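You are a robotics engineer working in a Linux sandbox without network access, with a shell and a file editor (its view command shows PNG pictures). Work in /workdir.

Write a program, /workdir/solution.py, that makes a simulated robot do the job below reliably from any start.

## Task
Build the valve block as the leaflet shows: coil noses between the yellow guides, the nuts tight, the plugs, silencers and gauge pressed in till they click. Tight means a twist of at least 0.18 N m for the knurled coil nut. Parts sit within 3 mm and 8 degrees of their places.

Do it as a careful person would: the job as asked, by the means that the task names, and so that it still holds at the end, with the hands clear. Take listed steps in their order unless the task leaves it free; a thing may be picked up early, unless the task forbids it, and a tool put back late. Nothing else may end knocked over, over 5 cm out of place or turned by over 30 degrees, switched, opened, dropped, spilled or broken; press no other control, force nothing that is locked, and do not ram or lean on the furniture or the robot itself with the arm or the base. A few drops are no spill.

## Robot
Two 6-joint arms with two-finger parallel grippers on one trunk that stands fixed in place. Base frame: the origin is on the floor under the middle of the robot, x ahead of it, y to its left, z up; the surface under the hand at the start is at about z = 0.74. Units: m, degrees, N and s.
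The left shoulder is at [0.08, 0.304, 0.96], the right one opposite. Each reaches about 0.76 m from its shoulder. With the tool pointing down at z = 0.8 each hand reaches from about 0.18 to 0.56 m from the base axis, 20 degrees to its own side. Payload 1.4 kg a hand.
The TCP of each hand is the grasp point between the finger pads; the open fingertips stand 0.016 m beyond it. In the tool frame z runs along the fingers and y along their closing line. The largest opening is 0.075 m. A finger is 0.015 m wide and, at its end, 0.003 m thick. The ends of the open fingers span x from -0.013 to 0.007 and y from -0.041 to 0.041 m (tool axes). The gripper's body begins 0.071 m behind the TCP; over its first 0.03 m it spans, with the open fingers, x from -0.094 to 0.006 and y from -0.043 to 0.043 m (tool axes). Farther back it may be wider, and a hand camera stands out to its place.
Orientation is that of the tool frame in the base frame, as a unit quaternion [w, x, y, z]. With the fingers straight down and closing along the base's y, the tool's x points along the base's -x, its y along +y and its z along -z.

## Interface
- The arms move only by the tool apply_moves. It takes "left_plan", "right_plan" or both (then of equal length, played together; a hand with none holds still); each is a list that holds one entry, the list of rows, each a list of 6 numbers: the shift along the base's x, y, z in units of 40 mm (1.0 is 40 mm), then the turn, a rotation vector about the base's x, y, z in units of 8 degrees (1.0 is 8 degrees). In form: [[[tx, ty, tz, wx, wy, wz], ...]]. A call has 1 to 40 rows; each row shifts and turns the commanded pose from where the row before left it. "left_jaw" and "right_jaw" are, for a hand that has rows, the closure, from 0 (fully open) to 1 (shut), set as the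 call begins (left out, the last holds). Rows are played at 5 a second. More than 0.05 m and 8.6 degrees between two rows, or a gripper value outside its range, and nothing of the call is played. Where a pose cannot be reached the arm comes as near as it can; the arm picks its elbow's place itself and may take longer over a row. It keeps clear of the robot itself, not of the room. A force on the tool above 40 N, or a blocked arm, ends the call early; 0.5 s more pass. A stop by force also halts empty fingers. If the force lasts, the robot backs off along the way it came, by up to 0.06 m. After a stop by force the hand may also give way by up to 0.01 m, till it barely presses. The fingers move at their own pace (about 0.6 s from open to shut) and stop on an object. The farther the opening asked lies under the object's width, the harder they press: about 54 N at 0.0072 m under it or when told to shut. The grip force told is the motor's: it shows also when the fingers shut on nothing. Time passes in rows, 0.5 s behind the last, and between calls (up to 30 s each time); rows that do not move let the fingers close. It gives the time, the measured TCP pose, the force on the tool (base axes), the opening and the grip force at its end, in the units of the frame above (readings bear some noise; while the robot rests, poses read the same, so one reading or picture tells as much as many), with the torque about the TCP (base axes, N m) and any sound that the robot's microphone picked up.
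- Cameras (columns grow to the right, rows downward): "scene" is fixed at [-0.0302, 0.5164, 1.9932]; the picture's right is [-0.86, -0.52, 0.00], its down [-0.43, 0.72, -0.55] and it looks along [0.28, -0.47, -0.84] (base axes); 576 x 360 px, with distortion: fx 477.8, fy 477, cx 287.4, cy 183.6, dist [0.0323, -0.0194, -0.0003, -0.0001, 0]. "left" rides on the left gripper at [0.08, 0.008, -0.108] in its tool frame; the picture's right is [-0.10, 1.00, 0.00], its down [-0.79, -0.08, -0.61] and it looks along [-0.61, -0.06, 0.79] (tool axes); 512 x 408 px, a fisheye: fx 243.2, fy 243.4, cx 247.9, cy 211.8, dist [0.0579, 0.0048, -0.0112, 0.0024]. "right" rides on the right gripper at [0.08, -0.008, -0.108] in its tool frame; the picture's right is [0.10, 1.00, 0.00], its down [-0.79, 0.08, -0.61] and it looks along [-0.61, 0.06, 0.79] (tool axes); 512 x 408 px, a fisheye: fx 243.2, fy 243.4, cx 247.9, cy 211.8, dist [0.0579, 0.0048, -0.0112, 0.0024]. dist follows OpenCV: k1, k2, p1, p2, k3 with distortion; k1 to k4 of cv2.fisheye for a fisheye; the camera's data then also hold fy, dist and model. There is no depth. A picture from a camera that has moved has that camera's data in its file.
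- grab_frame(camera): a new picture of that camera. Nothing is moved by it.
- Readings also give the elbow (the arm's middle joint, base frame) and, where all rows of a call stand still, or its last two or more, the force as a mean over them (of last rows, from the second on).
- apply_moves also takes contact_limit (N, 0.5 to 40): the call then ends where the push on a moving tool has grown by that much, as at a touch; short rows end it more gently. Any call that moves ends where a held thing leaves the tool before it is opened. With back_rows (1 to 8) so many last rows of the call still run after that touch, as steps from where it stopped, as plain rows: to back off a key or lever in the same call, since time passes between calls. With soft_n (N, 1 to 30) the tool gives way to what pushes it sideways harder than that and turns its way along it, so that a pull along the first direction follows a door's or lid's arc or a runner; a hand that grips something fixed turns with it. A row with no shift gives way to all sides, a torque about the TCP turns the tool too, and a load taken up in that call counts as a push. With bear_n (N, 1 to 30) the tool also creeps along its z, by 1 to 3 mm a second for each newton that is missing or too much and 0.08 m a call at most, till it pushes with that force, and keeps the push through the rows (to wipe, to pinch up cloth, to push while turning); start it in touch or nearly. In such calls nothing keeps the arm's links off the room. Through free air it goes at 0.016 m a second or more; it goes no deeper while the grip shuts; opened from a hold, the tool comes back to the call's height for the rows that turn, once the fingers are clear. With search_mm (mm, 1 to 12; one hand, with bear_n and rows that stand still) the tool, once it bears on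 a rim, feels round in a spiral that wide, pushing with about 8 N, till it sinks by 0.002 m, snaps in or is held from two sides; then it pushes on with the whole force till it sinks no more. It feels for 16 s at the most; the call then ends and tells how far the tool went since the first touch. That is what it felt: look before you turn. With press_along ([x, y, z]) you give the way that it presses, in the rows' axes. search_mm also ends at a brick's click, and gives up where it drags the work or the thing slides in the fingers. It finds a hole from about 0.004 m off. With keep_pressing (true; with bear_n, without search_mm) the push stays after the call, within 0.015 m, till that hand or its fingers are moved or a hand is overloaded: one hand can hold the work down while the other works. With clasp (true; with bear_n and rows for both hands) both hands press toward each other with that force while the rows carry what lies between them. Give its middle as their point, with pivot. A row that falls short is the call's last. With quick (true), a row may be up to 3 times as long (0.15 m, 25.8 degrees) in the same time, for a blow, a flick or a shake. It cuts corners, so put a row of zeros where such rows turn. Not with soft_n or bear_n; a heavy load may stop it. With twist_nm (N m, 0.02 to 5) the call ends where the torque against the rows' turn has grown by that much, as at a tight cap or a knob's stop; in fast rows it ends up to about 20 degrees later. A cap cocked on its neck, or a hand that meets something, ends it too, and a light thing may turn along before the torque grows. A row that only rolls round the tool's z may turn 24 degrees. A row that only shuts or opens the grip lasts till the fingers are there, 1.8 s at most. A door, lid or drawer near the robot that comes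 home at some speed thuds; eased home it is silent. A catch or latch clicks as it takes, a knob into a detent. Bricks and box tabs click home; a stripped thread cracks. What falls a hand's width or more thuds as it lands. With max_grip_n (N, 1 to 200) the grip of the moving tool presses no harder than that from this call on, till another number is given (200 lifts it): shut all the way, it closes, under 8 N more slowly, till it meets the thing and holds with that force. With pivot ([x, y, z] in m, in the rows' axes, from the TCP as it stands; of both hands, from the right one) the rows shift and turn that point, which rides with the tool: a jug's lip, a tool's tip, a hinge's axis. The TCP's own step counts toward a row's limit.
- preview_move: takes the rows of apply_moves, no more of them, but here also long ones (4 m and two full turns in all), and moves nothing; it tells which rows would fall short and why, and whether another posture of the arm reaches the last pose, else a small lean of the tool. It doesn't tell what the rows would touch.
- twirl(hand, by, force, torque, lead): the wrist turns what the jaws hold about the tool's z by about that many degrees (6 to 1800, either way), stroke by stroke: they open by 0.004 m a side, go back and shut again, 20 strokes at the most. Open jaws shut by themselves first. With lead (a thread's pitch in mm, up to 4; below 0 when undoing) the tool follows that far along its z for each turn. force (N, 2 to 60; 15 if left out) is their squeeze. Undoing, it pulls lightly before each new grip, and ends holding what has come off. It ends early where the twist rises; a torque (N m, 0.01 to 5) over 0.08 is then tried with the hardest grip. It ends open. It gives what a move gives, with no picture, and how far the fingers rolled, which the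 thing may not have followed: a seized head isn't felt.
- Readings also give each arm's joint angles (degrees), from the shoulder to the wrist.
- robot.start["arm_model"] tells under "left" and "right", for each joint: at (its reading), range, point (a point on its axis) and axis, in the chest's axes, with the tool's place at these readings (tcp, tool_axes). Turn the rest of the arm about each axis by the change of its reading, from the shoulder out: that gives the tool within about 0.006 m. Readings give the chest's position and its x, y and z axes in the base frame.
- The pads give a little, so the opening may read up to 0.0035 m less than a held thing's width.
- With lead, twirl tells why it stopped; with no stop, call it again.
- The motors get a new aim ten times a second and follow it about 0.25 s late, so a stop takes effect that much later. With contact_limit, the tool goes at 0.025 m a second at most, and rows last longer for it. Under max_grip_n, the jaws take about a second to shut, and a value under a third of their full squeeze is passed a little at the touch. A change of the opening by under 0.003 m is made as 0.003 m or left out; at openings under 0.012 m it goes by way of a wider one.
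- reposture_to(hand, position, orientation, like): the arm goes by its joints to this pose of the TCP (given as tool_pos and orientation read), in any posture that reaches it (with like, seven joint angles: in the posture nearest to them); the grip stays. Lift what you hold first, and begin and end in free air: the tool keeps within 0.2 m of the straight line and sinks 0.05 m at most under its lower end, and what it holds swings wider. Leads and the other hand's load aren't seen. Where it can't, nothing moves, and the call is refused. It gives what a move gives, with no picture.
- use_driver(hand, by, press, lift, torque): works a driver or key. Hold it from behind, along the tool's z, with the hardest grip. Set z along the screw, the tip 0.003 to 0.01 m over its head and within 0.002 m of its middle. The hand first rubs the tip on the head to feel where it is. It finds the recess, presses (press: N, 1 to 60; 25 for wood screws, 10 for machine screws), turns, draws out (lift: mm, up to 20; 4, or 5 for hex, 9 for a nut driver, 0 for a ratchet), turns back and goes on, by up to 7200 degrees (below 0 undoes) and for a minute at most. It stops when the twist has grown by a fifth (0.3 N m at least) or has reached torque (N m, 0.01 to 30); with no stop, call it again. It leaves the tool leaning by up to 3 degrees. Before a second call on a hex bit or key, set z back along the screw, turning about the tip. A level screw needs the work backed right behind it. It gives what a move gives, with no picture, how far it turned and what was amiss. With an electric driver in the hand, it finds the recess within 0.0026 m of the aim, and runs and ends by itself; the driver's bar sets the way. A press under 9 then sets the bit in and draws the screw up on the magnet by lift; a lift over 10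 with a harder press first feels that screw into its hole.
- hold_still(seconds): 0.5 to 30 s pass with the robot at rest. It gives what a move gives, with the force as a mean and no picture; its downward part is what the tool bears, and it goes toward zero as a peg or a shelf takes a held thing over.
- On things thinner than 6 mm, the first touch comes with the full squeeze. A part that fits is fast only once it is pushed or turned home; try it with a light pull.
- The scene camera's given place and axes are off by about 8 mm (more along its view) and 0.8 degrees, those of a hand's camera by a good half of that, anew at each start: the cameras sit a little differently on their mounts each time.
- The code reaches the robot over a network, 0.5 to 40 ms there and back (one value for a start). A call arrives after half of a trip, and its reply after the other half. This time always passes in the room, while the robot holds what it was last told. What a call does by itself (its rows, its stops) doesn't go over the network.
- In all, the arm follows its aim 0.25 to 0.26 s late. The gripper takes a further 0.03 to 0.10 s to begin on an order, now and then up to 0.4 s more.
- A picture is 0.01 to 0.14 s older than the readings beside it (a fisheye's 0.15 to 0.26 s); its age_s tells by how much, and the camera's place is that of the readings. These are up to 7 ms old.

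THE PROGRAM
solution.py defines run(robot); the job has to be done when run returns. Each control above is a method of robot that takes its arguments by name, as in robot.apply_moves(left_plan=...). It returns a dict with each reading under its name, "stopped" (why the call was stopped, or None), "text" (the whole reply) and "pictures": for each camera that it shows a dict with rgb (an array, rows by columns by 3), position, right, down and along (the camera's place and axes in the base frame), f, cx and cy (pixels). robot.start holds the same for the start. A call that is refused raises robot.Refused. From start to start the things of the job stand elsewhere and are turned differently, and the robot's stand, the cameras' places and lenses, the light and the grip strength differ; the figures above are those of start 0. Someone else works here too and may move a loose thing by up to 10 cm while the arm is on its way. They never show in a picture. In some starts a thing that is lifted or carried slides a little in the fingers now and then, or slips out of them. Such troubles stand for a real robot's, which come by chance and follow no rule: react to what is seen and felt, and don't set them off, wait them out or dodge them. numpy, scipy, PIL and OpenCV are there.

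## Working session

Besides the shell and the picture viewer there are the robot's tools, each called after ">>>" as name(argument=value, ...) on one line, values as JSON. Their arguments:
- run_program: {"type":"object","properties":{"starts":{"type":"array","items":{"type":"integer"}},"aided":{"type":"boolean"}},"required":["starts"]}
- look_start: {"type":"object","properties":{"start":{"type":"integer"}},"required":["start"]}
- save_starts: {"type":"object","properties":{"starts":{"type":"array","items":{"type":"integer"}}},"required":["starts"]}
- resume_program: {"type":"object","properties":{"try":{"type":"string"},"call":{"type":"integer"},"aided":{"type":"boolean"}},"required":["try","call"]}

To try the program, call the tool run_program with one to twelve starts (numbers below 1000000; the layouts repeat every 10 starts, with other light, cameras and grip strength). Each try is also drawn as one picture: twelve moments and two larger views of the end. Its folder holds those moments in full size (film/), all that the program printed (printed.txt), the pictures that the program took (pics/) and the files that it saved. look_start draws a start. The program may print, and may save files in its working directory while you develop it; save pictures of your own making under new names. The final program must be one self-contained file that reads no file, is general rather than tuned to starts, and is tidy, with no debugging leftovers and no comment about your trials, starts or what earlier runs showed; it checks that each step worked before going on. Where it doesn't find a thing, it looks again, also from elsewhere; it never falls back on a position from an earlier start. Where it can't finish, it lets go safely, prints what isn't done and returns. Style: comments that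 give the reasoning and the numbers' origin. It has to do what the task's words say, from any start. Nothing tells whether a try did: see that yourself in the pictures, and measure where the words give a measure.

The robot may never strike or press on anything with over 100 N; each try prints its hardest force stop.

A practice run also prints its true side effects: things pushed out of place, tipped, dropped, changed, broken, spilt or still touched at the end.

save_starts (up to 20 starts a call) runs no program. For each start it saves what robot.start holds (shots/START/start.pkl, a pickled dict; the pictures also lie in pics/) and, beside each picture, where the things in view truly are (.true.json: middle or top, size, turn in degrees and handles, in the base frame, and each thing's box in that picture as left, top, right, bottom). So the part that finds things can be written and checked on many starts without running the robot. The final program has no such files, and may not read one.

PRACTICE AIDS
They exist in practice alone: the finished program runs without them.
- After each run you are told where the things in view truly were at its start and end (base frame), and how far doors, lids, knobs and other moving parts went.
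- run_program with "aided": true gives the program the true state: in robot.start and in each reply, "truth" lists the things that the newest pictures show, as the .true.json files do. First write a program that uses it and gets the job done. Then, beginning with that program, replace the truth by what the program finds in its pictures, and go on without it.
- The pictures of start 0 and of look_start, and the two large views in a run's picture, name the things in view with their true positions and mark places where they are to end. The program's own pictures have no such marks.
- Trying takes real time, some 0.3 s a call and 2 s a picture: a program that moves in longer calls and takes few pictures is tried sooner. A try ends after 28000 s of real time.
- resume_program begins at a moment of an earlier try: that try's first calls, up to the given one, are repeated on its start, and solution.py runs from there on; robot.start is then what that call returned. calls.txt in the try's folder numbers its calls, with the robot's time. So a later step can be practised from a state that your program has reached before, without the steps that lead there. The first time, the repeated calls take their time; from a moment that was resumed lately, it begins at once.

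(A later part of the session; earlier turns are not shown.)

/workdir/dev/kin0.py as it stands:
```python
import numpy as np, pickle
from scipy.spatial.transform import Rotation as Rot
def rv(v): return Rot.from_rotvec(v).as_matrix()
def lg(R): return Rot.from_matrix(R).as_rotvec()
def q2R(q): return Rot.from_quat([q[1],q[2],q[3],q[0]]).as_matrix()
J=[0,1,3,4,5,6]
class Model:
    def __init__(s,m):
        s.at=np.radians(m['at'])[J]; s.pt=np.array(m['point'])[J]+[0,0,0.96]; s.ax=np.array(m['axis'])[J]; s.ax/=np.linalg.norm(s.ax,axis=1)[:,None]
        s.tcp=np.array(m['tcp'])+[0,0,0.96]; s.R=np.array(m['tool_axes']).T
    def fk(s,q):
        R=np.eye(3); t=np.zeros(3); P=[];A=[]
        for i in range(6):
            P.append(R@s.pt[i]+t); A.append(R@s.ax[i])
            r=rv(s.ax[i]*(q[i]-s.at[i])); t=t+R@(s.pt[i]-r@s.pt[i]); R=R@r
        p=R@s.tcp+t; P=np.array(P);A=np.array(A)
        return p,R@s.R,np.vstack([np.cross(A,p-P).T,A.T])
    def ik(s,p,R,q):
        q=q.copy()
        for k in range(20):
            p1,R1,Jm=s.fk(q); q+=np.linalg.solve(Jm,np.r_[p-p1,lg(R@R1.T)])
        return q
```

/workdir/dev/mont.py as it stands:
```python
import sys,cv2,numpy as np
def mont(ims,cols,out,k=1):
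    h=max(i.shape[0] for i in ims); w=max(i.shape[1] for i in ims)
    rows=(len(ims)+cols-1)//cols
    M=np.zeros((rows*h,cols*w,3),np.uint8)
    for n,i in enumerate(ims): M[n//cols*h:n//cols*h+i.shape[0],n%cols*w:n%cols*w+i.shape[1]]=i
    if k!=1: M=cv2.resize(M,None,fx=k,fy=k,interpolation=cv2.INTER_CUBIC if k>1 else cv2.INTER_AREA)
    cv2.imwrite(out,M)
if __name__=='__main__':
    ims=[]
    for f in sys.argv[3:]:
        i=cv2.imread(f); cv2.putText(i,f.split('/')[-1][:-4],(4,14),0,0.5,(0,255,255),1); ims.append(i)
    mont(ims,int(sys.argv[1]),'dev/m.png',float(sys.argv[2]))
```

View /workdir/dev/m.png

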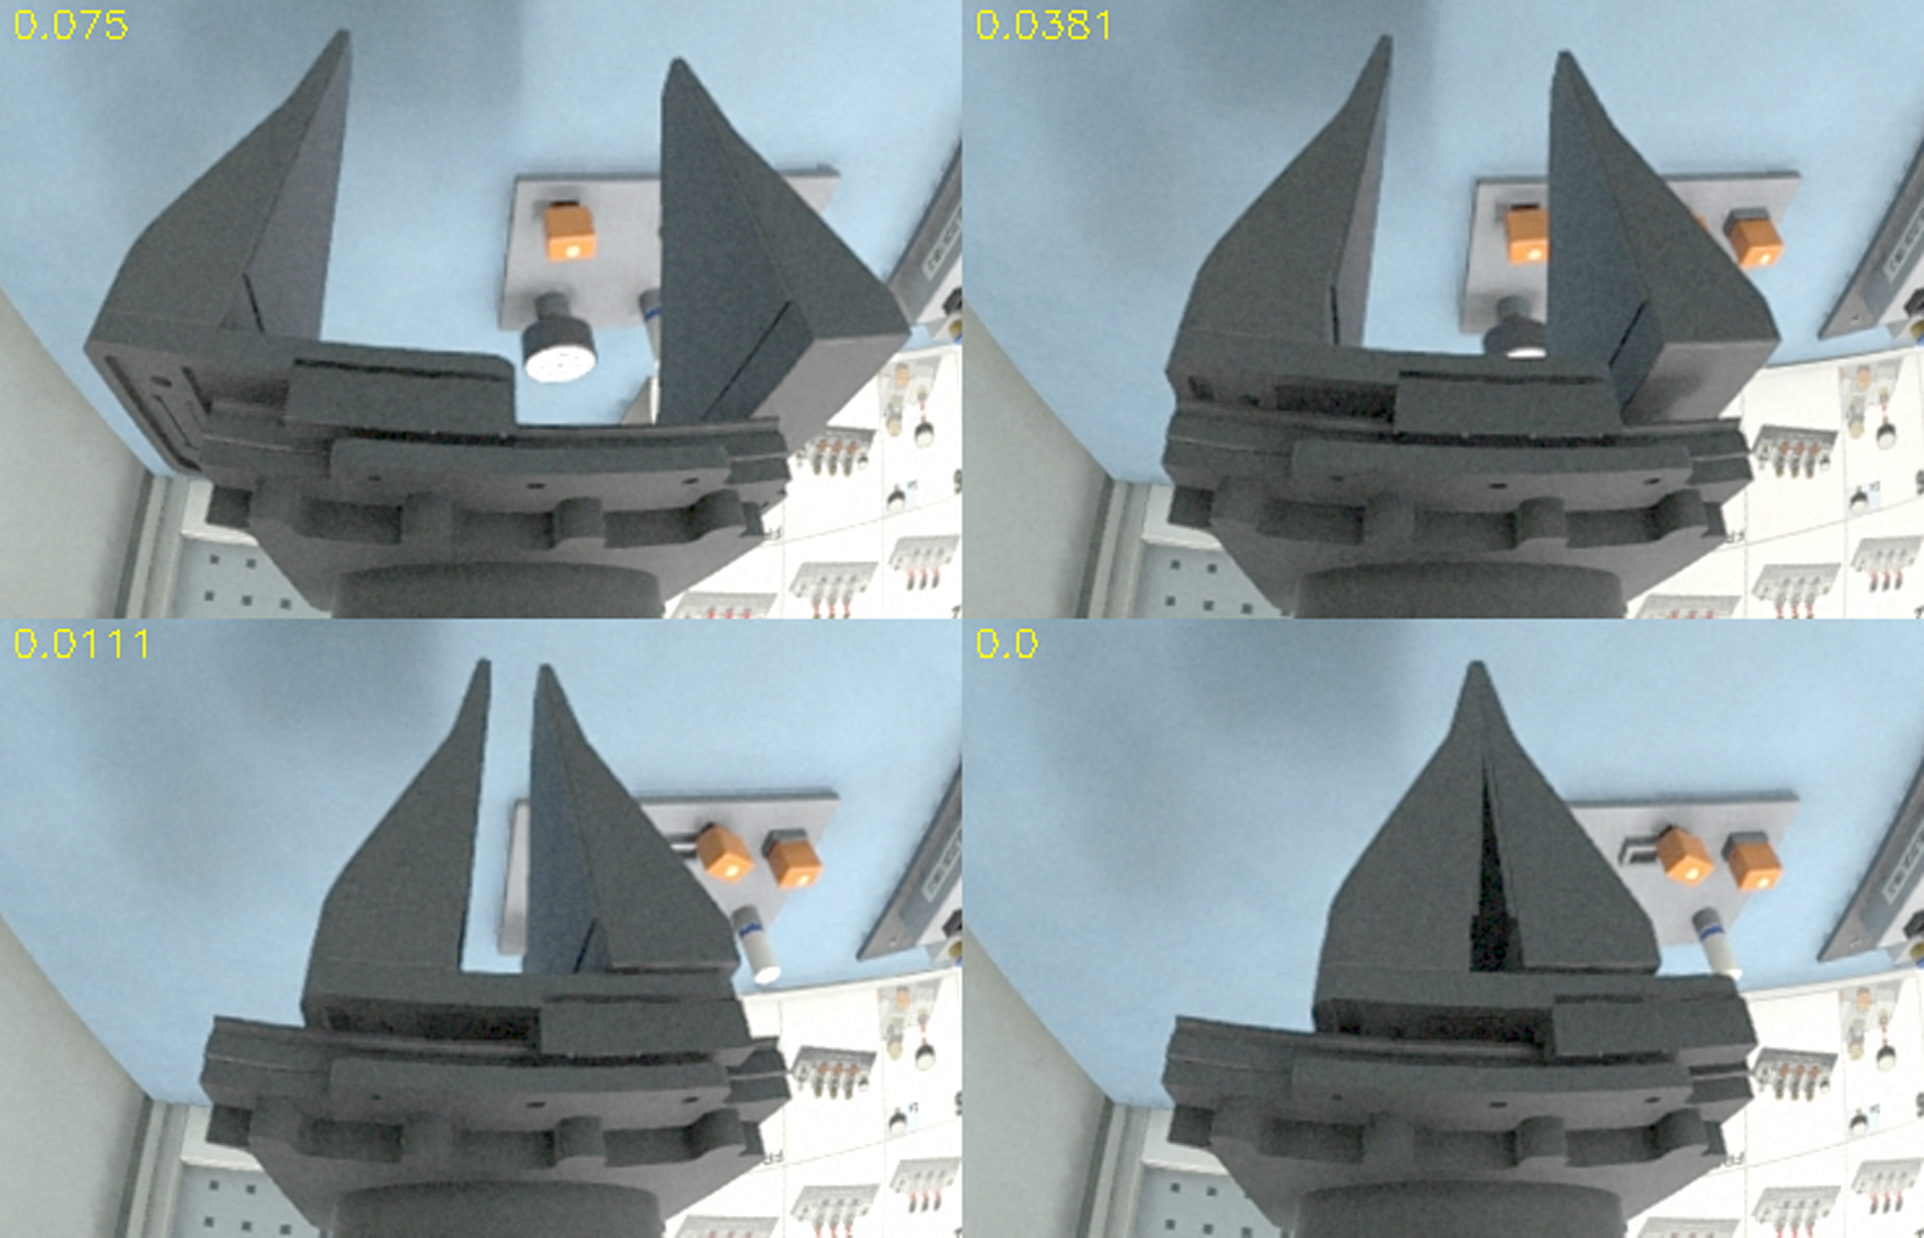

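```bash
cd /workdir; python3 - <<'E'
import cv2,pickle,sys,numpy as np
sys.path.insert(0,'dev')
from mont import mont
from kin0 import *
np.set_printoptions(precision=3,suppress=True,linewidth=200)
ims=[]
for side in ('left','right'):
    acc=np.zeros((408*3,512*3,3),np.uint8)
    for s in range(20):
        st=pickle.load(open(f'shots/{s}/start.pkl','rb')); pic=st['pictures'][side]
        R=q2R(st[side+'_orientation']); p=np.array(st[side+'_tool_pos'])
        if s<4: print(side,s,R.T@(pic['position']-p)*1e3,R.T@pic['right'],R.T@pic['along'],pic['f'],pic['cx'],pic['cy'],pic['dist'])
        g=cv2.resize(pic['rgb'].max(2),None,fx=3,fy=3,interpolation=cv2.INTER_CUBIC); g=cv2.GaussianBlur(g,(0,0),2)
        th=np.median(g[3*240:3*280,3*335:3*350])*1.0+18
        m=(g<th).astype(np.uint8); e=m-cv2.erode(m,np.ones((3,3)))
        if s<10: acc[e>0]=cv2.cvtColor(np.uint8([[[s*18,255,255]]]),cv2.COLOR_HSV2BGR)[0,0]
    ims.append(acc[3*170:3*380,3*60:3*440])
mont(ims,1,'dev/m.png',1)
E
```

```text
left 0 [  79.95     7.987 -107.651] [-0.097  0.995 -0.   ] [-0.608 -0.059  0.792] 243.2 247.9 211.8 [ 0.058  0.005 -0.011  0.002]
left 1 [  80.008    7.701 -108.041] [-0.098  0.995 -0.001] [-0.609 -0.059  0.791] 243.2 247.9 211.8 [ 0.058  0.005 -0.011  0.002]
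left 2 [  79.816    8.082 -107.467] [-0.099  0.995  0.001] [-0.608 -0.062  0.791] 243.2 247.9 211.8 [ 0.058  0.005 -0.011  0.002]
left 3 [  79.454    8.048 -107.798] [-0.098  0.995  0.001] [-0.608 -0.061  0.792] 243.2 247.9 211.8 [ 0.058  0.005 -0.011  0.002]
right 0 [  80.074   -9.102 -106.489] [ 0.098  0.995 -0.001] [-0.608  0.061  0.792] 243.2 247.9 211.8 [ 0.058  0.005 -0.011  0.002]
right 1 [  80.988   -7.779 -106.897] [0.099 0.995 0.001] [-0.609  0.06   0.791] 243.2 247.9 211.8 [ 0.058  0.005 -0.011  0.002]
right 2 [  80.725   -8.683 -106.48 ] [0.098 0.995 0.   ] [-0.609  0.059  0.791] 243.2 247.9 211.8 [ 0.058  0.005 -0.011  0.002]
right 3 [  79.885   -6.643 -106.611] [0.098 0.995 0.002] [-0.608  0.058  0.792] 243.2 247.9 211.8 [ 0.058  0.005 -0.011  0.002]
```

View /workdir/dev/m.png

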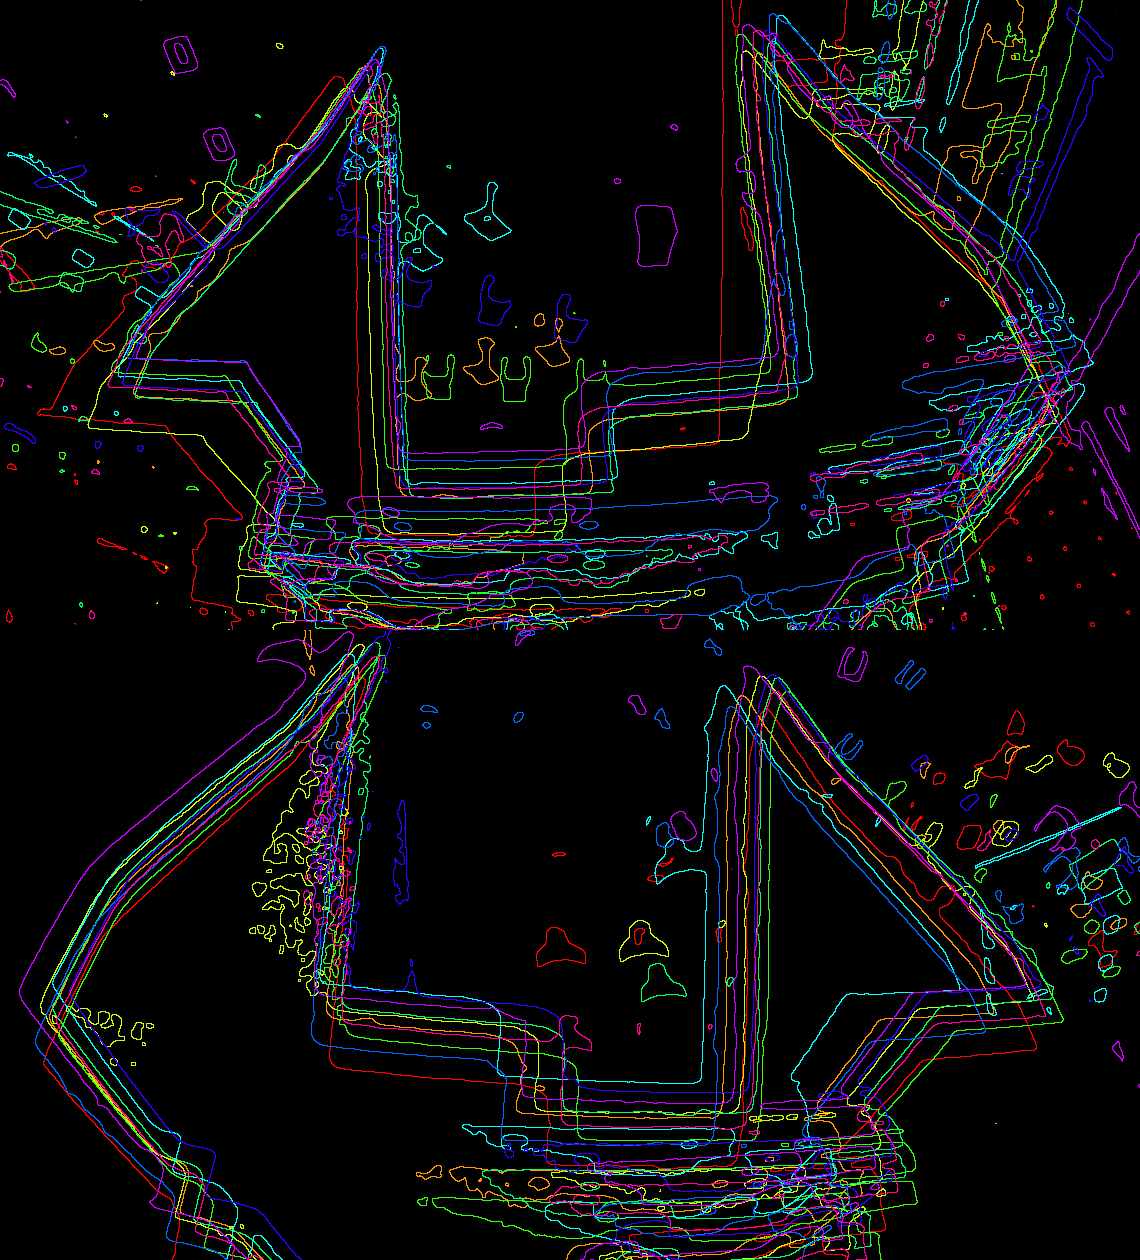

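```bash
cd /workdir; mkdir -p src; cat > src/10_geom.py <<'E'
import cv2
import numpy as np
from scipy.spatial.transform import Rotation

# ---------------------------------------------------------------------------
# Geometry.  Lengths are in mm and poses are 4x4 matrices; metres appear only
# where the robot is spoken to.
# ---------------------------------------------------------------------------

UP = np.array([0.0, 0.0, 1.0])
DEG = np.pi / 180


def rotation(vector):
    return cv2.Rodrigues(np.asarray(vector, float))[0]


def rotation_vector(matrix):
    return Rotation.from_matrix(matrix).as_rotvec()


def pose(position=(0, 0, 0), matrix=None):
    out = np.eye(4)
    out[:3, 3] = position
    if matrix is not None:
        out[:3, :3] = matrix
    return out


def upright(x, y, z, yaw=0.0):
    return pose((x, y, z), rotation(UP * yaw))


def inverse(p):
    return pose(-p[:3, :3].T @ p[:3, 3], p[:3, :3].T)


def carry(p, points):
    return np.asarray(points, float) @ p[:3, :3].T + p[:3, 3]


def nudge(six):
    """The pose of a shift (first three) and a rotation vector (last three)."""
    return pose(six[:3], rotation(six[3:6]))


def as_six(p):
    return np.r_[p[:3, 3], rotation_vector(p[:3, :3])]


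def shifted(p, shift):
    return pose(shift) @ p


def turned(p, vector, about):
    """The pose p, turned by a rotation vector about a point (outer frame)."""
    r = rotation(vector)
    return pose(about - r @ about, r) @ p


def yaw_of(p):
    return np.arctan2(p[1, 0] - p[0, 1], p[0, 0] + p[1, 1])


def lean_of(p):
    return np.arccos(np.clip(p[2, 2], -1, 1))


def wrap(angle, period=2 * np.pi):
    return (angle + period / 2) % period - period / 2


def norm(v):
    return np.linalg.norm(v, axis=-1)


def unit(v):
    return v / np.maximum(norm(v), 1e-9)[..., None]


E
cat > dev/fing0.py <<'E'
import sys; sys.path.insert(0,'dev')
from kin0 import *
from scipy.optimize import least_squares
np.set_printoptions(precision=1,suppress=True,linewidth=200)
pic=pickle.load(open('shots/0/start.pkl','rb'))['pictures']['right']
def proj(Pc):
    r=np.hypot(Pc[:,0],Pc[:,1]); th=np.arctan2(r,Pc[:,2]); k=pic['dist']; t2=th*th
    s=th*(1+t2*(k[0]+t2*(k[1]+t2*(k[2]+t2*k[3]))))/np.maximum(r,1e-9)
    return np.c_[pic['f']*s*Pc[:,0]+pic['cx'],pic['fy']*s*Pc[:,1]+pic['cy']]
r=np.array([.098,.995,0]);a=np.array([-.608,.06,.792]);r/=np.linalg.norm(r);a-=r*(a@r);a/=np.linalg.norm(a);R=np.c_[r,np.cross(a,r),a];t=np.array([80,-8,-107.5])
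ob=[(75,(0,0),{'A':{'tip':(345,31),'kink':(288,100),'sh':(133,246),'in0':(349,68),'n0':(247,273)},'B':{'tip':(679,59),'kink':(736,130),'sh':(892,294),'base':(910,330),'in0':(662,97),'n0':(792,302),'n1':(812,338)}}),
(38.1,(962,0),{'A':{'tip':(1388,36),'kink':(1346,104),'sh':(1214,251),'n0':(1335,286)},'B':{'tip':(1565,51),'kink':(1610,122),'sh':(1764,296),'base':(1779,338),'in0':(1551,85),'n0':(1645,302),'n1':(1663,342)}}),
(11.1,(0,619),{'A':{'tip':(485,659),'kink':(453,730),'sh':(326,897)},'B':{'tip':(545,664),'kink':(586,740),'sh':(729,918),'base':(738,966),'n0':(596,920),'n1':(610,964)}}),
(0,(962,619),{'A':{'kink':(1450,735),'sh':(1331,915)},'B':{'kink':(1516,740),'sh':(1652,918),'base':(1660,966),'n1':(1520,964)}})]
K=['tip','kink','sh','base','in0','n0','n1']
def res(x):
    V=dict(zip(K,x[6:].reshape(-1,3))); out=[x[:3]/2.5,x[3:6]/0.005]
    for w,o,d in ob:
        for f,s in(('A',-1),('B',1)):
            for k,uv in d[f].items():
                P=(V[k]+[0,w/2,0])*[1,s,1]
                out.append(2*(proj(((P-t-x[:3])@rv(x[3:6])@R)[None])[0]-((np.array(uv)-o+.5)/2.6-.5+[60,170])))
    return np.concatenate(out)
s=least_squares(res,np.r_[np.zeros(6),np.tile([0,5,-20],len(K))],loss='soft_l1')
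print(s.x[:3],np.degrees(s.x[3:6]),np.abs(s.fun).mean()/2)
for k,v in zip(K,s.x[6:].reshape(-1,3)): print(k,v)
E
python3 dev/fing0.py
```

```text
[-0.  -5.8  0. ] [-0.2  0.  -0.1] 0.8248120573760395
tip [ 5.8  1.3 14.5]
kink [  6.1   7.  -12.6]
sh [  7.8  23.2 -54.8]
base [  7.9  22.8 -63.1]
in0 [-6.3  0.9 16.8]
n0 [  6.7   3.5 -54.8]
n1 [  7.7   4.  -62.7]
```

```bash
cd /workdir; cat > src/20_vision.py <<'E'
# ---------------------------------------------------------------------------
# Pictures, and things modelled as boxes and upright cylinders.
# ---------------------------------------------------------------------------

# Colours (RGB) of lit top faces once a picture is balanced on the bench top.
COLOURS = {
    "bench": (112, 150, 182), "alu": (165, 167, 168), "steel": (110, 115, 116),
    "plate": (84, 86, 92), "grey": (116, 118, 126), "black": (40, 41, 44),
    "hole": (22, 22, 22), "yellow": (190, 155, 50), "brass": (150, 122, 48),
    "blue": (42, 85, 175), "orange": (200, 92, 42), "white": (195, 197, 194),
    "lamp": (200, 190, 130),
}
MATERIALS = list(COLOURS)
PALETTE = np.array(list(COLOURS.values()), float)
# Brightness and two colour differences; colour edges are the most telling ones.
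OPPONENT = np.array([[0.33, 0.34, 0.33], [0.8, 0.0, -0.8], [-0.5, 1.0, -0.5]])


class View:
    """One picture with its lens; `pose` is the camera's place in the world."""

    def __init__(self, picture):
        self.focal = np.array([picture["f"], picture["fy"]])
        self.centre = np.array([picture["cx"], picture["cy"]])
        self.dist = np.array(picture["dist"], float)
        self.pose = pose(1000 * np.array(picture["position"]), Rotation.from_matrix(
            np.c_[picture["right"], picture["down"], picture["along"]]).as_matrix())
        rgb = picture["rgb"].astype(np.float32)
        rows, columns = np.indices(rgb.shape[:2])
        # The fisheye's corners are black beyond this radius.
        self.lens = np.hypot(columns - self.centre[0], rows - self.centre[1]) < 262
        self.free = self.lens.copy()
        self.rgb = rgb * (PALETTE[0] / self._bench_colour(rgb)).astype(np.float32)
        self.image = cv2.GaussianBlur(self.rgb, (0, 0), 0.6) @ OPPONENT.T.astype(np.float32)

    def _bench_colour(self, rgb):
        """The commonest bluish colour: it cancels the camera's cast and exposure."""
        pixels = cv2.blur(rgb, (5, 5))[::4, ::4][self.lens[::4, ::4]] + 1
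        blueness = np.log(pixels[:, 2] / pixels[:, 0])
        light = pixels[:, 2] > 0.5 * np.percentile(pixels[:, 2], 80)
        top = np.percentile(blueness[light], 93)
        bench = pixels[light & (np.abs(blueness - top) < 0.12)]
        return np.median(bench[bench[:, 2] >= np.median(bench[:, 2])], axis=0)

    def _bent(self, angle):
        k, square = self.dist, angle * angle
        return angle * (1 + square * (k[0] + square * (k[1] + square * (k[2] + square * k[3]))))

    def project_local(self, points):
        radius = np.maximum(np.hypot(points[..., 0], points[..., 1]), 1e-9)
        angle = np.minimum(np.arctan2(radius, points[..., 2]), 1.4)
        return points[..., :2] * (self._bent(angle) / radius)[..., None] * self.focal + self.centre

    def project(self, points):
        return self.project_local(carry(inverse(self.pose), points))

    def rays(self, pixels):
        """World directions of these pixels."""
        flat = (np.asarray(pixels, float) - self.centre) / self.focal
        radius = np.maximum(norm(flat), 1e-9)
        angles = np.linspace(0, 1.4, 400)
        angle = np.interp(radius, self._bent(angles), angles)
        local = np.concatenate([flat * (np.sin(angle) / radius)[..., None], np.cos(angle)[..., None]], -1)
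        return local @ self.pose[:3, :3].T

    def on_level(self, pixels, height):
        rays = self.rays(pixels)
        eye = self.pose[:3, 3]
        return eye + rays * ((height - eye[2]) / np.minimum(rays[..., 2], -0.02))[..., None]

    def sees(self, pixels):
        """Whether these pixels lie in the picture and are not hidden by the hand."""
        u, v = np.rint(pixels[..., 0]).astype(int), np.rint(pixels[..., 1]).astype(int)
        rows, columns = self.free.shape
        inside = (u >= 2) & (u < columns - 2) & (v >= 2) & (v < rows - 2)
        return inside & self.free[np.clip(v, 0, rows - 1), np.clip(u, 0, columns - 1)]

    def sample(self, pixels, image=None):
        image = self.image if image is None else image
        flat = pixels.reshape(-1, 2).astype(np.float32)
        # cv2.remap wants a map with short sides.
        grid = np.resize(flat, (len(flat) // 1024 + 1, 1024, 2))
        values = cv2.remap(image, grid, None, cv2.INTER_LINEAR, borderMode=cv2.BORDER_REPLICATE)
        return values.reshape(-1, *image.shape[2:])[:len(flat)].reshape(*pixels.shape[:-1], *image.shape[2:])


def box(x, y, z, material):
    return (False, (x[0], y[0], z[0]), (x[1], y[1], z[1]), material)


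def slab(x, y, half_x, half_y, z, material):
    return box((x - half_x, x + half_x), (y - half_y, y + half_y), z, material)


def rod(x, y, radius, z, material):
    return (True, (x - radius, y - radius, z[0]), (x + radius, y + radius, z[1]), material)


def mark(height):
    """The z range of a flat marking, such as the mouth of a bore."""
    return (height - 0.05, height + 0.05)


class Shape:
    """A union of boxes and upright cylinders."""

    def __init__(self, solids):
        self.round = np.array([s[0] for s in solids])
        self.low = np.array([s[1] for s in solids], float)
        self.high = np.array([s[2] for s in solids], float)
        self.material = np.array([MATERIALS.index(s[3]) for s in solids])
        self.middle, self.half = (self.low + self.high) / 2, (self.high - self.low) / 2
        self.height = self.high[:, 2].max()
        self.radius = np.where(self.round, norm(self.middle[:, :2]) + self.half[:, 0],
                               norm(np.abs(self.middle[:, :2]) + self.half[:, :2])).max()
        self._lay_edges()

    def _lay_edges(self):
        """Points along all edges, as (solid, place in its unit box, direction)."""
        rows = []
        for i, half in enumerate(self.half):
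            thin = half < 0.2
            if self.round[i]:
                count = int(np.clip(half[0] * 3, 12, 40))
                for a in np.arange(count) * 2 * np.pi / count:
                    rows += [(i, np.cos(a), np.sin(a), z, -np.sin(a), np.cos(a), 0) for z in (1, -1)[:2 - thin[2]]]
                continue
            for axis in np.flatnonzero(~thin):
                b, c = (axis + 1) % 3, (axis + 2) % 3
                count = int(np.clip(half[axis] * 0.7, 2, 10) + half[axis] / 8)
                for sb in (1, -1)[:2 - thin[b]]:
                    for sc in (1, -1)[:2 - thin[c]]:
                        for along in (np.arange(count) + 1) * 2 / (count + 1) - 1:
                            place = np.zeros(3)
                            place[[axis, b, c]] = along, sb, sc
                            rows.append((i, *place, *np.eye(3)[axis]))
        self._edges = np.array(rows, float)

    def edges(self, eye):
        """Edge points with their directions, the cylinders' outlines from `eye` included."""
        rows = [self._edges]
        for i in np.flatnonzero(self.round & (self.half[:, 2] > 1)):
            to_eye = eye[:2] - self.middle[i, :2]
            spread = np.arccos(min(self.half[i, 0] / max(norm(to_eye), 1e-6), 1))
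            count = int(np.clip(self.half[i, 2] * 0.8, 1, 10))
            for a in np.arctan2(to_eye[1], to_eye[0]) + np.array([-spread, spread]):
                rows.append([(i, np.cos(a), np.sin(a), z, 0, 0, 1)
                             for z in (np.arange(count) + 1) * 2 / (count + 1) - 1])
        rows = np.vstack(rows)
        solid = rows[:, 0].astype(int)
        return self.middle[solid] + rows[:, 1:4] * self.half[solid], rows[:, 4:], solid

    def cast(self, eye, rays):
        """Distance, material and surface normal where the rays first meet the shape."""
        rays = np.where(np.abs(rays) < 1e-9, 1e-9, rays)
        a, b = (self.low - eye)[None] / rays[:, None], (self.high - eye)[None] / rays[:, None]
        enter, leave = np.minimum(a, b), np.maximum(a, b)
        if self.round.any():
            offset = eye[:2] - self.middle[self.round, :2]
            flat = (rays[:, :2] ** 2).sum(1)[:, None]
            mid = -(rays[:, :2] @ offset.T) / flat
            square = mid ** 2 - ((offset ** 2).sum(1) - self.half[self.round, 0] ** 2) / flat
            chord = np.where(square > 0, np.sqrt(np.abs(square)), -1e6)
            enter[:, self.round, :2] = (mid - chord)[..., None]
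            leave[:, self.round, :2] = (mid + chord)[..., None]
        near = np.maximum(np.maximum(enter[..., 0], enter[..., 1]), enter[..., 2])
        far = np.minimum(np.minimum(leave[..., 0], leave[..., 1]), leave[..., 2])
        near[(near > far) | (near < 0)] = np.inf
        solid, each = near.argmin(1), np.arange(len(rays))
        distance = near[each, solid]
        axis = enter[each, solid].argmax(1)
        normal = -np.eye(3)[axis] * np.sign(rays)
        wall = self.round[solid] & (axis < 2) & np.isfinite(distance)
        normal[wall] = unit((eye + rays[wall] * distance[wall, None] - self.middle[solid[wall]]) * (1, 1, 0))
        return distance, self.material[solid], normal

    def clearance(self, points):
        """Distance from each point to the shape; below zero inside it."""
        offset = np.abs(points[:, None] - self.middle)
        gap = offset - self.half
        gap[:, self.round, 0] = norm(offset[:, self.round, :2]) - self.half[self.round, 0]
        gap[:, self.round, 1] = -1e3
        return (norm(np.maximum(gap, 0)) + np.minimum(gap.max(2), 0)).min(1)


class Body:
    """A shape at a place in the world."""

    def __init__(self, name, shape, place):
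        self.name, self.shape, self.pose = name, shape, place

    @property
    def position(self):
        return self.pose[:3, 3]


def cast(view, bodies, rays):
    """Distance, material, normal and body number that these rays from the camera meet."""
    eye = view.pose[:3, 3]
    distance = np.full(len(rays), np.inf)
    material, owner = np.zeros(len(rays), int), np.full(len(rays), -1)
    normal = np.tile(UP, (len(rays), 1))
    for number, body in enumerate(bodies):
        to_middle = carry(body.pose, UP * body.shape.height / 2) - eye
        near = np.flatnonzero(norm(np.cross(rays, to_middle)) < np.hypot(body.shape.radius, body.shape.height / 2))
        if not len(near):
            continue
        turn = body.pose[:3, :3]
        d, m, n = body.shape.cast((eye - body.position) @ turn, rays[near] @ turn)
        first = d < distance[near]
        hit = near[first]
        distance[hit], material[hit], normal[hit], owner[hit] = d[first], m[first], n[first] @ turn.T, number
    return distance, material, normal, owner


def shaded(material, normal):
    """Expected colour: the light comes from above, so walls are darker than tops."""
    return PALETTE[material] * (0.62 + 0.38 * np.clip(normal[:, 2:], 0, 1))


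def visible_edges(view, body, scene):
    """The body's edge points that the camera sees, each with the colour step expected across it."""
    eye = view.pose[:3, 3]
    local, along, solid = body.shape.edges(carry(inverse(body.pose), eye))
    points = carry(body.pose, local)
    pixels = view.project(points)
    keep = np.flatnonzero(view.sees(pixels))
    keep = keep[cast(view, scene, unit(points[keep] - eye))[0] > norm(points[keep] - eye) - 0.4]
    local, along, solid, points, pixels = local[keep], along[keep], solid[keep], points[keep], pixels[keep]
    tangent = view.project(points + 0.5 * along @ body.pose[:3, :3].T) - pixels
    across = unit(tangent) @ np.array([[0.0, 1.0], [-1.0, 0.0]])
    (d0, m0, n0, _), (d1, m1, n1, _) = (cast(view, scene, view.rays(pixels + s * across)) for s in (-1.3, 1.3))
    step = (shaded(m1, n1) - shaded(m0, n0)) @ OPPONENT.T
    # Where two flush faces of one material meet there is nothing to see.
    flush = (m0 == m1) & ((n0 * n1).sum(1) > 0.9) & (np.abs(np.minimum(d0, 1e4) - np.minimum(d1, 1e4)) < 8)
    keep = ~flush & (norm(tangent) > 0.12)
    # The sign of a step between like greys depends on the lamps, so it is left open.
    step[(m0 == m1) | (norm(step) < 35)] = 0
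    return local[keep], along[keep], step[keep], solid[keep]


def seek_edges(view, pixels, across, step, reach):
    """How far each expected edge lies from its pixel, along `across`, and how clear it is (0 to 1)."""
    offsets = np.arange(-np.ceil(reach) - 1.5, np.ceil(reach) + 1.6, 0.5)
    line = pixels[:, None] + offsets[:, None] * across[:, None]
    beside = across[:, None, ::-1] * (1, -1)
    profile = sum(view.sample(line + s * beside) for s in (-1, 0, 1)) / 3
    slope = profile[:, 4:] - profile[:, :-4]
    size = norm(slope)
    agree = (slope * unit(step)[:, None]).sum(2)
    score = np.where(norm(step)[:, None] > 0, np.maximum(agree, 0) ** 2 / (size + 1e-6), 0.6 * size)
    level = (profile[:, 4:, 0] + profile[:, :-4, 0]) / 2 + 40
    left, mid, right = score[:, :-2], score[:, 1:-1], score[:, 2:]
    clear = (mid / level[:, 1:-1]) * ((mid >= left) & (mid > right) & view.sees(line[:, 3:-3]))
    best = (np.sqrt(clear) * np.exp(-0.5 * (offsets[3:-3] / (0.8 * reach)) ** 2)).argmax(1)
    at = np.arange(len(best)), best
    fine = 0.25 * (left[at] - right[at]) / np.minimum(left[at] - 2 * mid[at] + right[at], -1e-6)
    return offsets[3:-3][best] + np.clip(fine, -0.3, 0.3), np.clip((clear[at] - 0.03) / 0.15, 0, 1)


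def edge_terms(view, points, along, step, reach):
    """Pixel misses of world edge points, their clearness, and pixels per mm of motion."""
    pixels = view.project(points)
    across = unit(view.project(points + 0.5 * along) - pixels) @ np.array([[0.0, 1.0], [-1.0, 0.0]])
    miss, clear = seek_edges(view, pixels, across, step, reach)
    gain = np.stack([((view.project(points + 0.1 * e) - pixels) * across).sum(1) * 10 for e in np.eye(3)], 1)
    return miss, clear, gain


def robust_step(rows, miss, clear, reach, prior, offset):
    """Least squares for the edge misses, with outliers weighted down and a Gaussian prior."""
    change = np.zeros(rows.shape[1])
    for width in np.geomspace(reach, max(0.3 * reach, 0.6), 5):
        # Neighbouring points share their errors, so each counts as one of 1 px.
        weight = clear / (1 + ((miss - rows @ change) / width) ** 2) ** 2
        information = rows.T @ (rows * weight[:, None])
        change = np.linalg.solve(information + prior, rows.T @ (weight * miss) - prior @ offset)
    return change, information


def fit(view, scene, free, camera_spread=None, reaches=(6, 4, 2.5, 1.5, 1.5)):
    """Move bodies, and the camera if it is given a spread, till their edges match the picture.

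    `free` maps each body to be matched to the spread of its place (mm and rad, in its own
    axes; zeros hold it).  Gives each body's share of edge points that were found, their
    number, and what the picture tells about the camera's place (an information matrix).
    """
    bodies = list(free)
    spread = np.concatenate([np.zeros(6) if camera_spread is None else camera_spread, *free.values()])
    prior = np.diag(1 / np.maximum(spread, 1e-6) ** 2)
    offset = np.zeros(len(spread))
    for stage, reach in enumerate(reaches):
        if stage % 2 == 0:
            edges = [visible_edges(view, body, scene) for body in bodies]
        rows, misses, clears = [], [], []
        for number, (body, (local, along, step, _)) in enumerate(zip(bodies, edges)):
            points, turn = carry(body.pose, local), body.pose[:3, :3]
            miss, clear, gain = edge_terms(view, points, along @ turn.T, step, reach)
            row = np.zeros((len(miss), len(spread)))
            row[:, :6] = -np.c_[gain, np.cross(points - view.pose[:3, 3], gain)]
            row[:, 6 * number + 6:6 * number + 12] = np.c_[gain @ turn, np.cross(local, gain @ turn)]
            rows.append(row), misses.append(miss), clears.append(clear)
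        change, information = robust_step(np.vstack(rows), np.concatenate(misses), np.concatenate(clears),
                                          reach, prior, offset)
        offset += change
        view.pose = shifted(turned(view.pose, change[3:6], view.pose[:3, 3]), change[:3])
        for number, body in enumerate(bodies):
            body.pose = body.pose @ nudge(change[6 * number + 6:6 * number + 12])
    found = {body: ((np.abs(miss - row @ change) < 0.9) & (clear > 0.15)).sum()
             for body, row, miss, clear in zip(bodies, rows, misses, clears)}
    share = {body: found[body] / max(len(miss), 1) for body, miss in zip(bodies, misses)}
    rest = information[6:, 6:] + prior[6:, 6:]
    return share, found, information[:6, :6] - information[:6, 6:] @ np.linalg.solve(rest, information[6:, :6])


E
cat > dev/models.py <<'E'
MP=dict(px=150,py0=-66,py1=66,pz=10,scx=128,scy=-44,scr=3.5,bx=121,by1=3,by2=44,bz=44,br=8,bzr=40,bh=4.5,gx=-121,gy=23,gz=43.5,gr=9,gzr=40,gh=5.5,p=59,sty=27.5,sr=5,sz1=90,sr2=4.5,st=102,sy=-38.4,sz=47,shx=11,shy=8,six=8,siy=5,vx=16,vy0=-8,vy1=55,vz=62,tx=88,ty=-58,tz=40,mx=96,my0=-10.5,my1=58,mz=40,ex=141,ez=30,gdx=10.6,gdy=5.4,gdz=70,gdw=1.5,gdl=5)
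def manifold(d):
    g=type('g',(),d)
    S=[box((-g.px,g.px),(g.py0,g.py1),(0,g.pz),'plate'),box((-g.tx,g.tx),(g.ty,g.my0),(g.pz,g.tz),'grey'),box((-g.mx,g.mx),(g.my0,g.my1),(g.pz,g.mz),'alu'),box((-g.ex,g.ex),(g.my0,g.my1),(g.pz,g.ez),'alu')]
    for x in(-g.scx,g.scx): S+=[rod(x,g.scy,g.scr,mark(g.pz+1),'alu')]
    for y in(g.by1,g.by2): S+=[rod(g.bx,y,g.br,(g.ez,g.bzr),'brass'),rod(g.bx,y,g.br,(g.bzr,g.bz),'blue'),rod(g.bx,y,g.bh,mark(g.bz),'hole')]
    S+=[rod(g.gx,g.gy,g.gr,(g.ez,g.gzr),'brass'),rod(g.gx,g.gy,g.gr,(g.gzr,g.gz),'black'),rod(g.gx,g.gy,g.gh,mark(g.gz),'hole')]
    for x in(-g.p,0,g.p):
        S+=[box((x-g.vx,x+g.vx),(g.vy0,g.vy1),(g.mz,g.vz),'alu'),rod(x,g.sty,g.sr,(g.vz,g.sz1),'steel'),rod(x,g.sty,g.sr2,(g.sz1,g.st),'steel'),slab(x,g.sy,g.shx,g.shy,(g.tz,g.sz),'black'),slab(x,g.sy,g.six,g.siy,mark(g.sz),'black')]
        S+=[slab(x+s*g.gdx,g.gdy,g.gdw,g.gdl,(g.vz,g.gdz),'yellow') for s in(-1,1)]
    return S
E
cat > dev/lib.py <<'E'
import sys,glob,pickle,time,os
sys.path.insert(0,'/workdir/dev')
for f in sorted(glob.glob('/workdir/src/*.py')): exec(compile(open(f).read(),f,'exec'))
from mont import mont
np.set_printoptions(precision=2,suppress=True,linewidth=200)
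def draw(view,bodies,scene=None,k=2,crop=None):
    im=cv2.resize(np.clip(view.rgb,0,255).astype(np.uint8)[:,:,::-1],None,fx=k,fy=k,interpolation=cv2.INTER_CUBIC).copy()
    for b in bodies:
        l,a,st,_=visible_edges(view,b,scene or bodies)
        for p,s in zip(view.project(carry(b.pose,l)),st):
            q=(p+.5)*k-.5; cv2.circle(im,(int(q[0]*16),int(q[1]*16)),12,(0,0,255) if norm(s)>0 else (0,255,0),-1,cv2.LINE_AA,4)
    if crop: im=im[crop[1]*k:crop[3]*k,crop[0]*k:crop[2]*k]
    return im
def snaps(run): return [e for e in pickle.load(open(f'/workdir/runs/{run}/out.pkl','rb')) if e['kind']=='snap']
E
cat > dev/t1.py <<'E'
exec(open('dev/lib.py').read()); exec(open('dev/models.py').read())
L=snaps('005_start10'); M=Body('m',Shape(manifold(MP)),upright(448,-192,740,7*DEG))
ims=[];P=[]
for i in range(23):
    v=View(L[i]['pic']); p0=v.pose.copy(); v.free[185:]=False
    v.pose=shifted(turned(v.pose,np.array([.5,3.4,-2.2])*DEG,v.pose[:3,3]),[1.5,-5.5,3.5])
    t=time.time(); sh,fo,inf=fit(v,[M],{M:np.zeros(6)},np.r_[[5]*3,[2*DEG]*3],(12,10,8,6,4,2.5,1.5,1.5))
    print(i,round(sh[M],2),fo[M],v.pose[:3,3]-p0[:3,3],rotation_vector(v.pose[:3,:3]@p0[:3,:3].T)/DEG,round(time.time()-t,2)); P.append(v.pose)
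    if i in(3,10,13,18): ims.append(draw(v,[M],crop=(0,0,480,200)))
pickle.dump(P,open('dev/P10.pkl','wb'))
mont(ims,2,'dev/m.png')
E
python3 dev/t1.py
```

```text
0 0.74 707 [ 0.05 -5.44  6.14] [ 0.73  2.82 -2.73] 0.11
1 0.62 322 [ 1.62 -5.86  8.3 ] [ 0.68  3.3  -2.65] 0.07
2 0.73 491 [ 2.17 -6.74  8.37] [ 0.58  3.82 -2.32] 0.08
3 0.59 318 [ 0.82 -6.54  4.02] [ 1.15  3.64 -1.86] 0.07
4 0.62 350 [-3.09 -7.31  3.66] [ 0.74  3.99 -1.43] 0.08
5 0.62 377 [-1.48 -7.51  2.23] [ 0.82  4.05 -0.91] 0.08
6 0.65 575 [ -0.01 -11.07   1.13] [ 0.99  3.95 -2.2 ] 0.1
7 0.63 679 [ 1.75 -8.44  1.26] [ 0.6   3.96 -2.02] 0.12
8 0.62 525 [ 2.58 -8.12  0.84] [ 0.32  3.8  -2.25] 0.1
9 0.68 886 [  6.84 -11.9   -2.03] [ 0.33  3.62 -2.8 ] 0.14
10 0.67 821 [ 3.99 -8.15 -1.36] [-0.7   3.37 -2.78] 0.13
11 0.69 729 [ 3.44 -8.48 -0.04] [-0.71  3.78 -2.6 ] 0.12
12 0.73 793 [ 4.08 -4.43  0.31] [-1.06  3.29 -2.54] 0.12
13 0.5 624 [ 0.14 -6.38 -1.47] [ 0.69  3.96 -1.97] 0.14
14 0.53 619 [-1.11 -8.13 -1.95] [ 1.33  4.15 -1.94] 0.13
15 0.6 618 [ 2.65 -7.57 -1.2 ] [ 1.08  4.46 -1.77] 0.12
16 0.7 530 [-0.27 -7.71  7.67] [ 1.25  3.38 -2.22] 0.09
17 0.64 791 [-0.46  0.85  4.62] [ 0.8   2.67 -2.57] 0.13
18 0.64 873 [ 1.67 -0.07  4.16] [ 0.76  2.61 -2.6 ] 0.15
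19 0.68 813 [ 3.39 -2.08  6.79] [ 1.04  2.38 -2.5 ] 0.13
20 0.78 851 [2.29 2.11 7.6 ] [ 0.78  2.8  -2.67] 0.13
21 0.55 629 [-0.83 -2.95  3.38] [ 0.7   2.95 -2.69] 0.13
22 0.52 494 [-1.13 -3.6   2.81] [ 0.93  2.87 -2.15] 0.11
```

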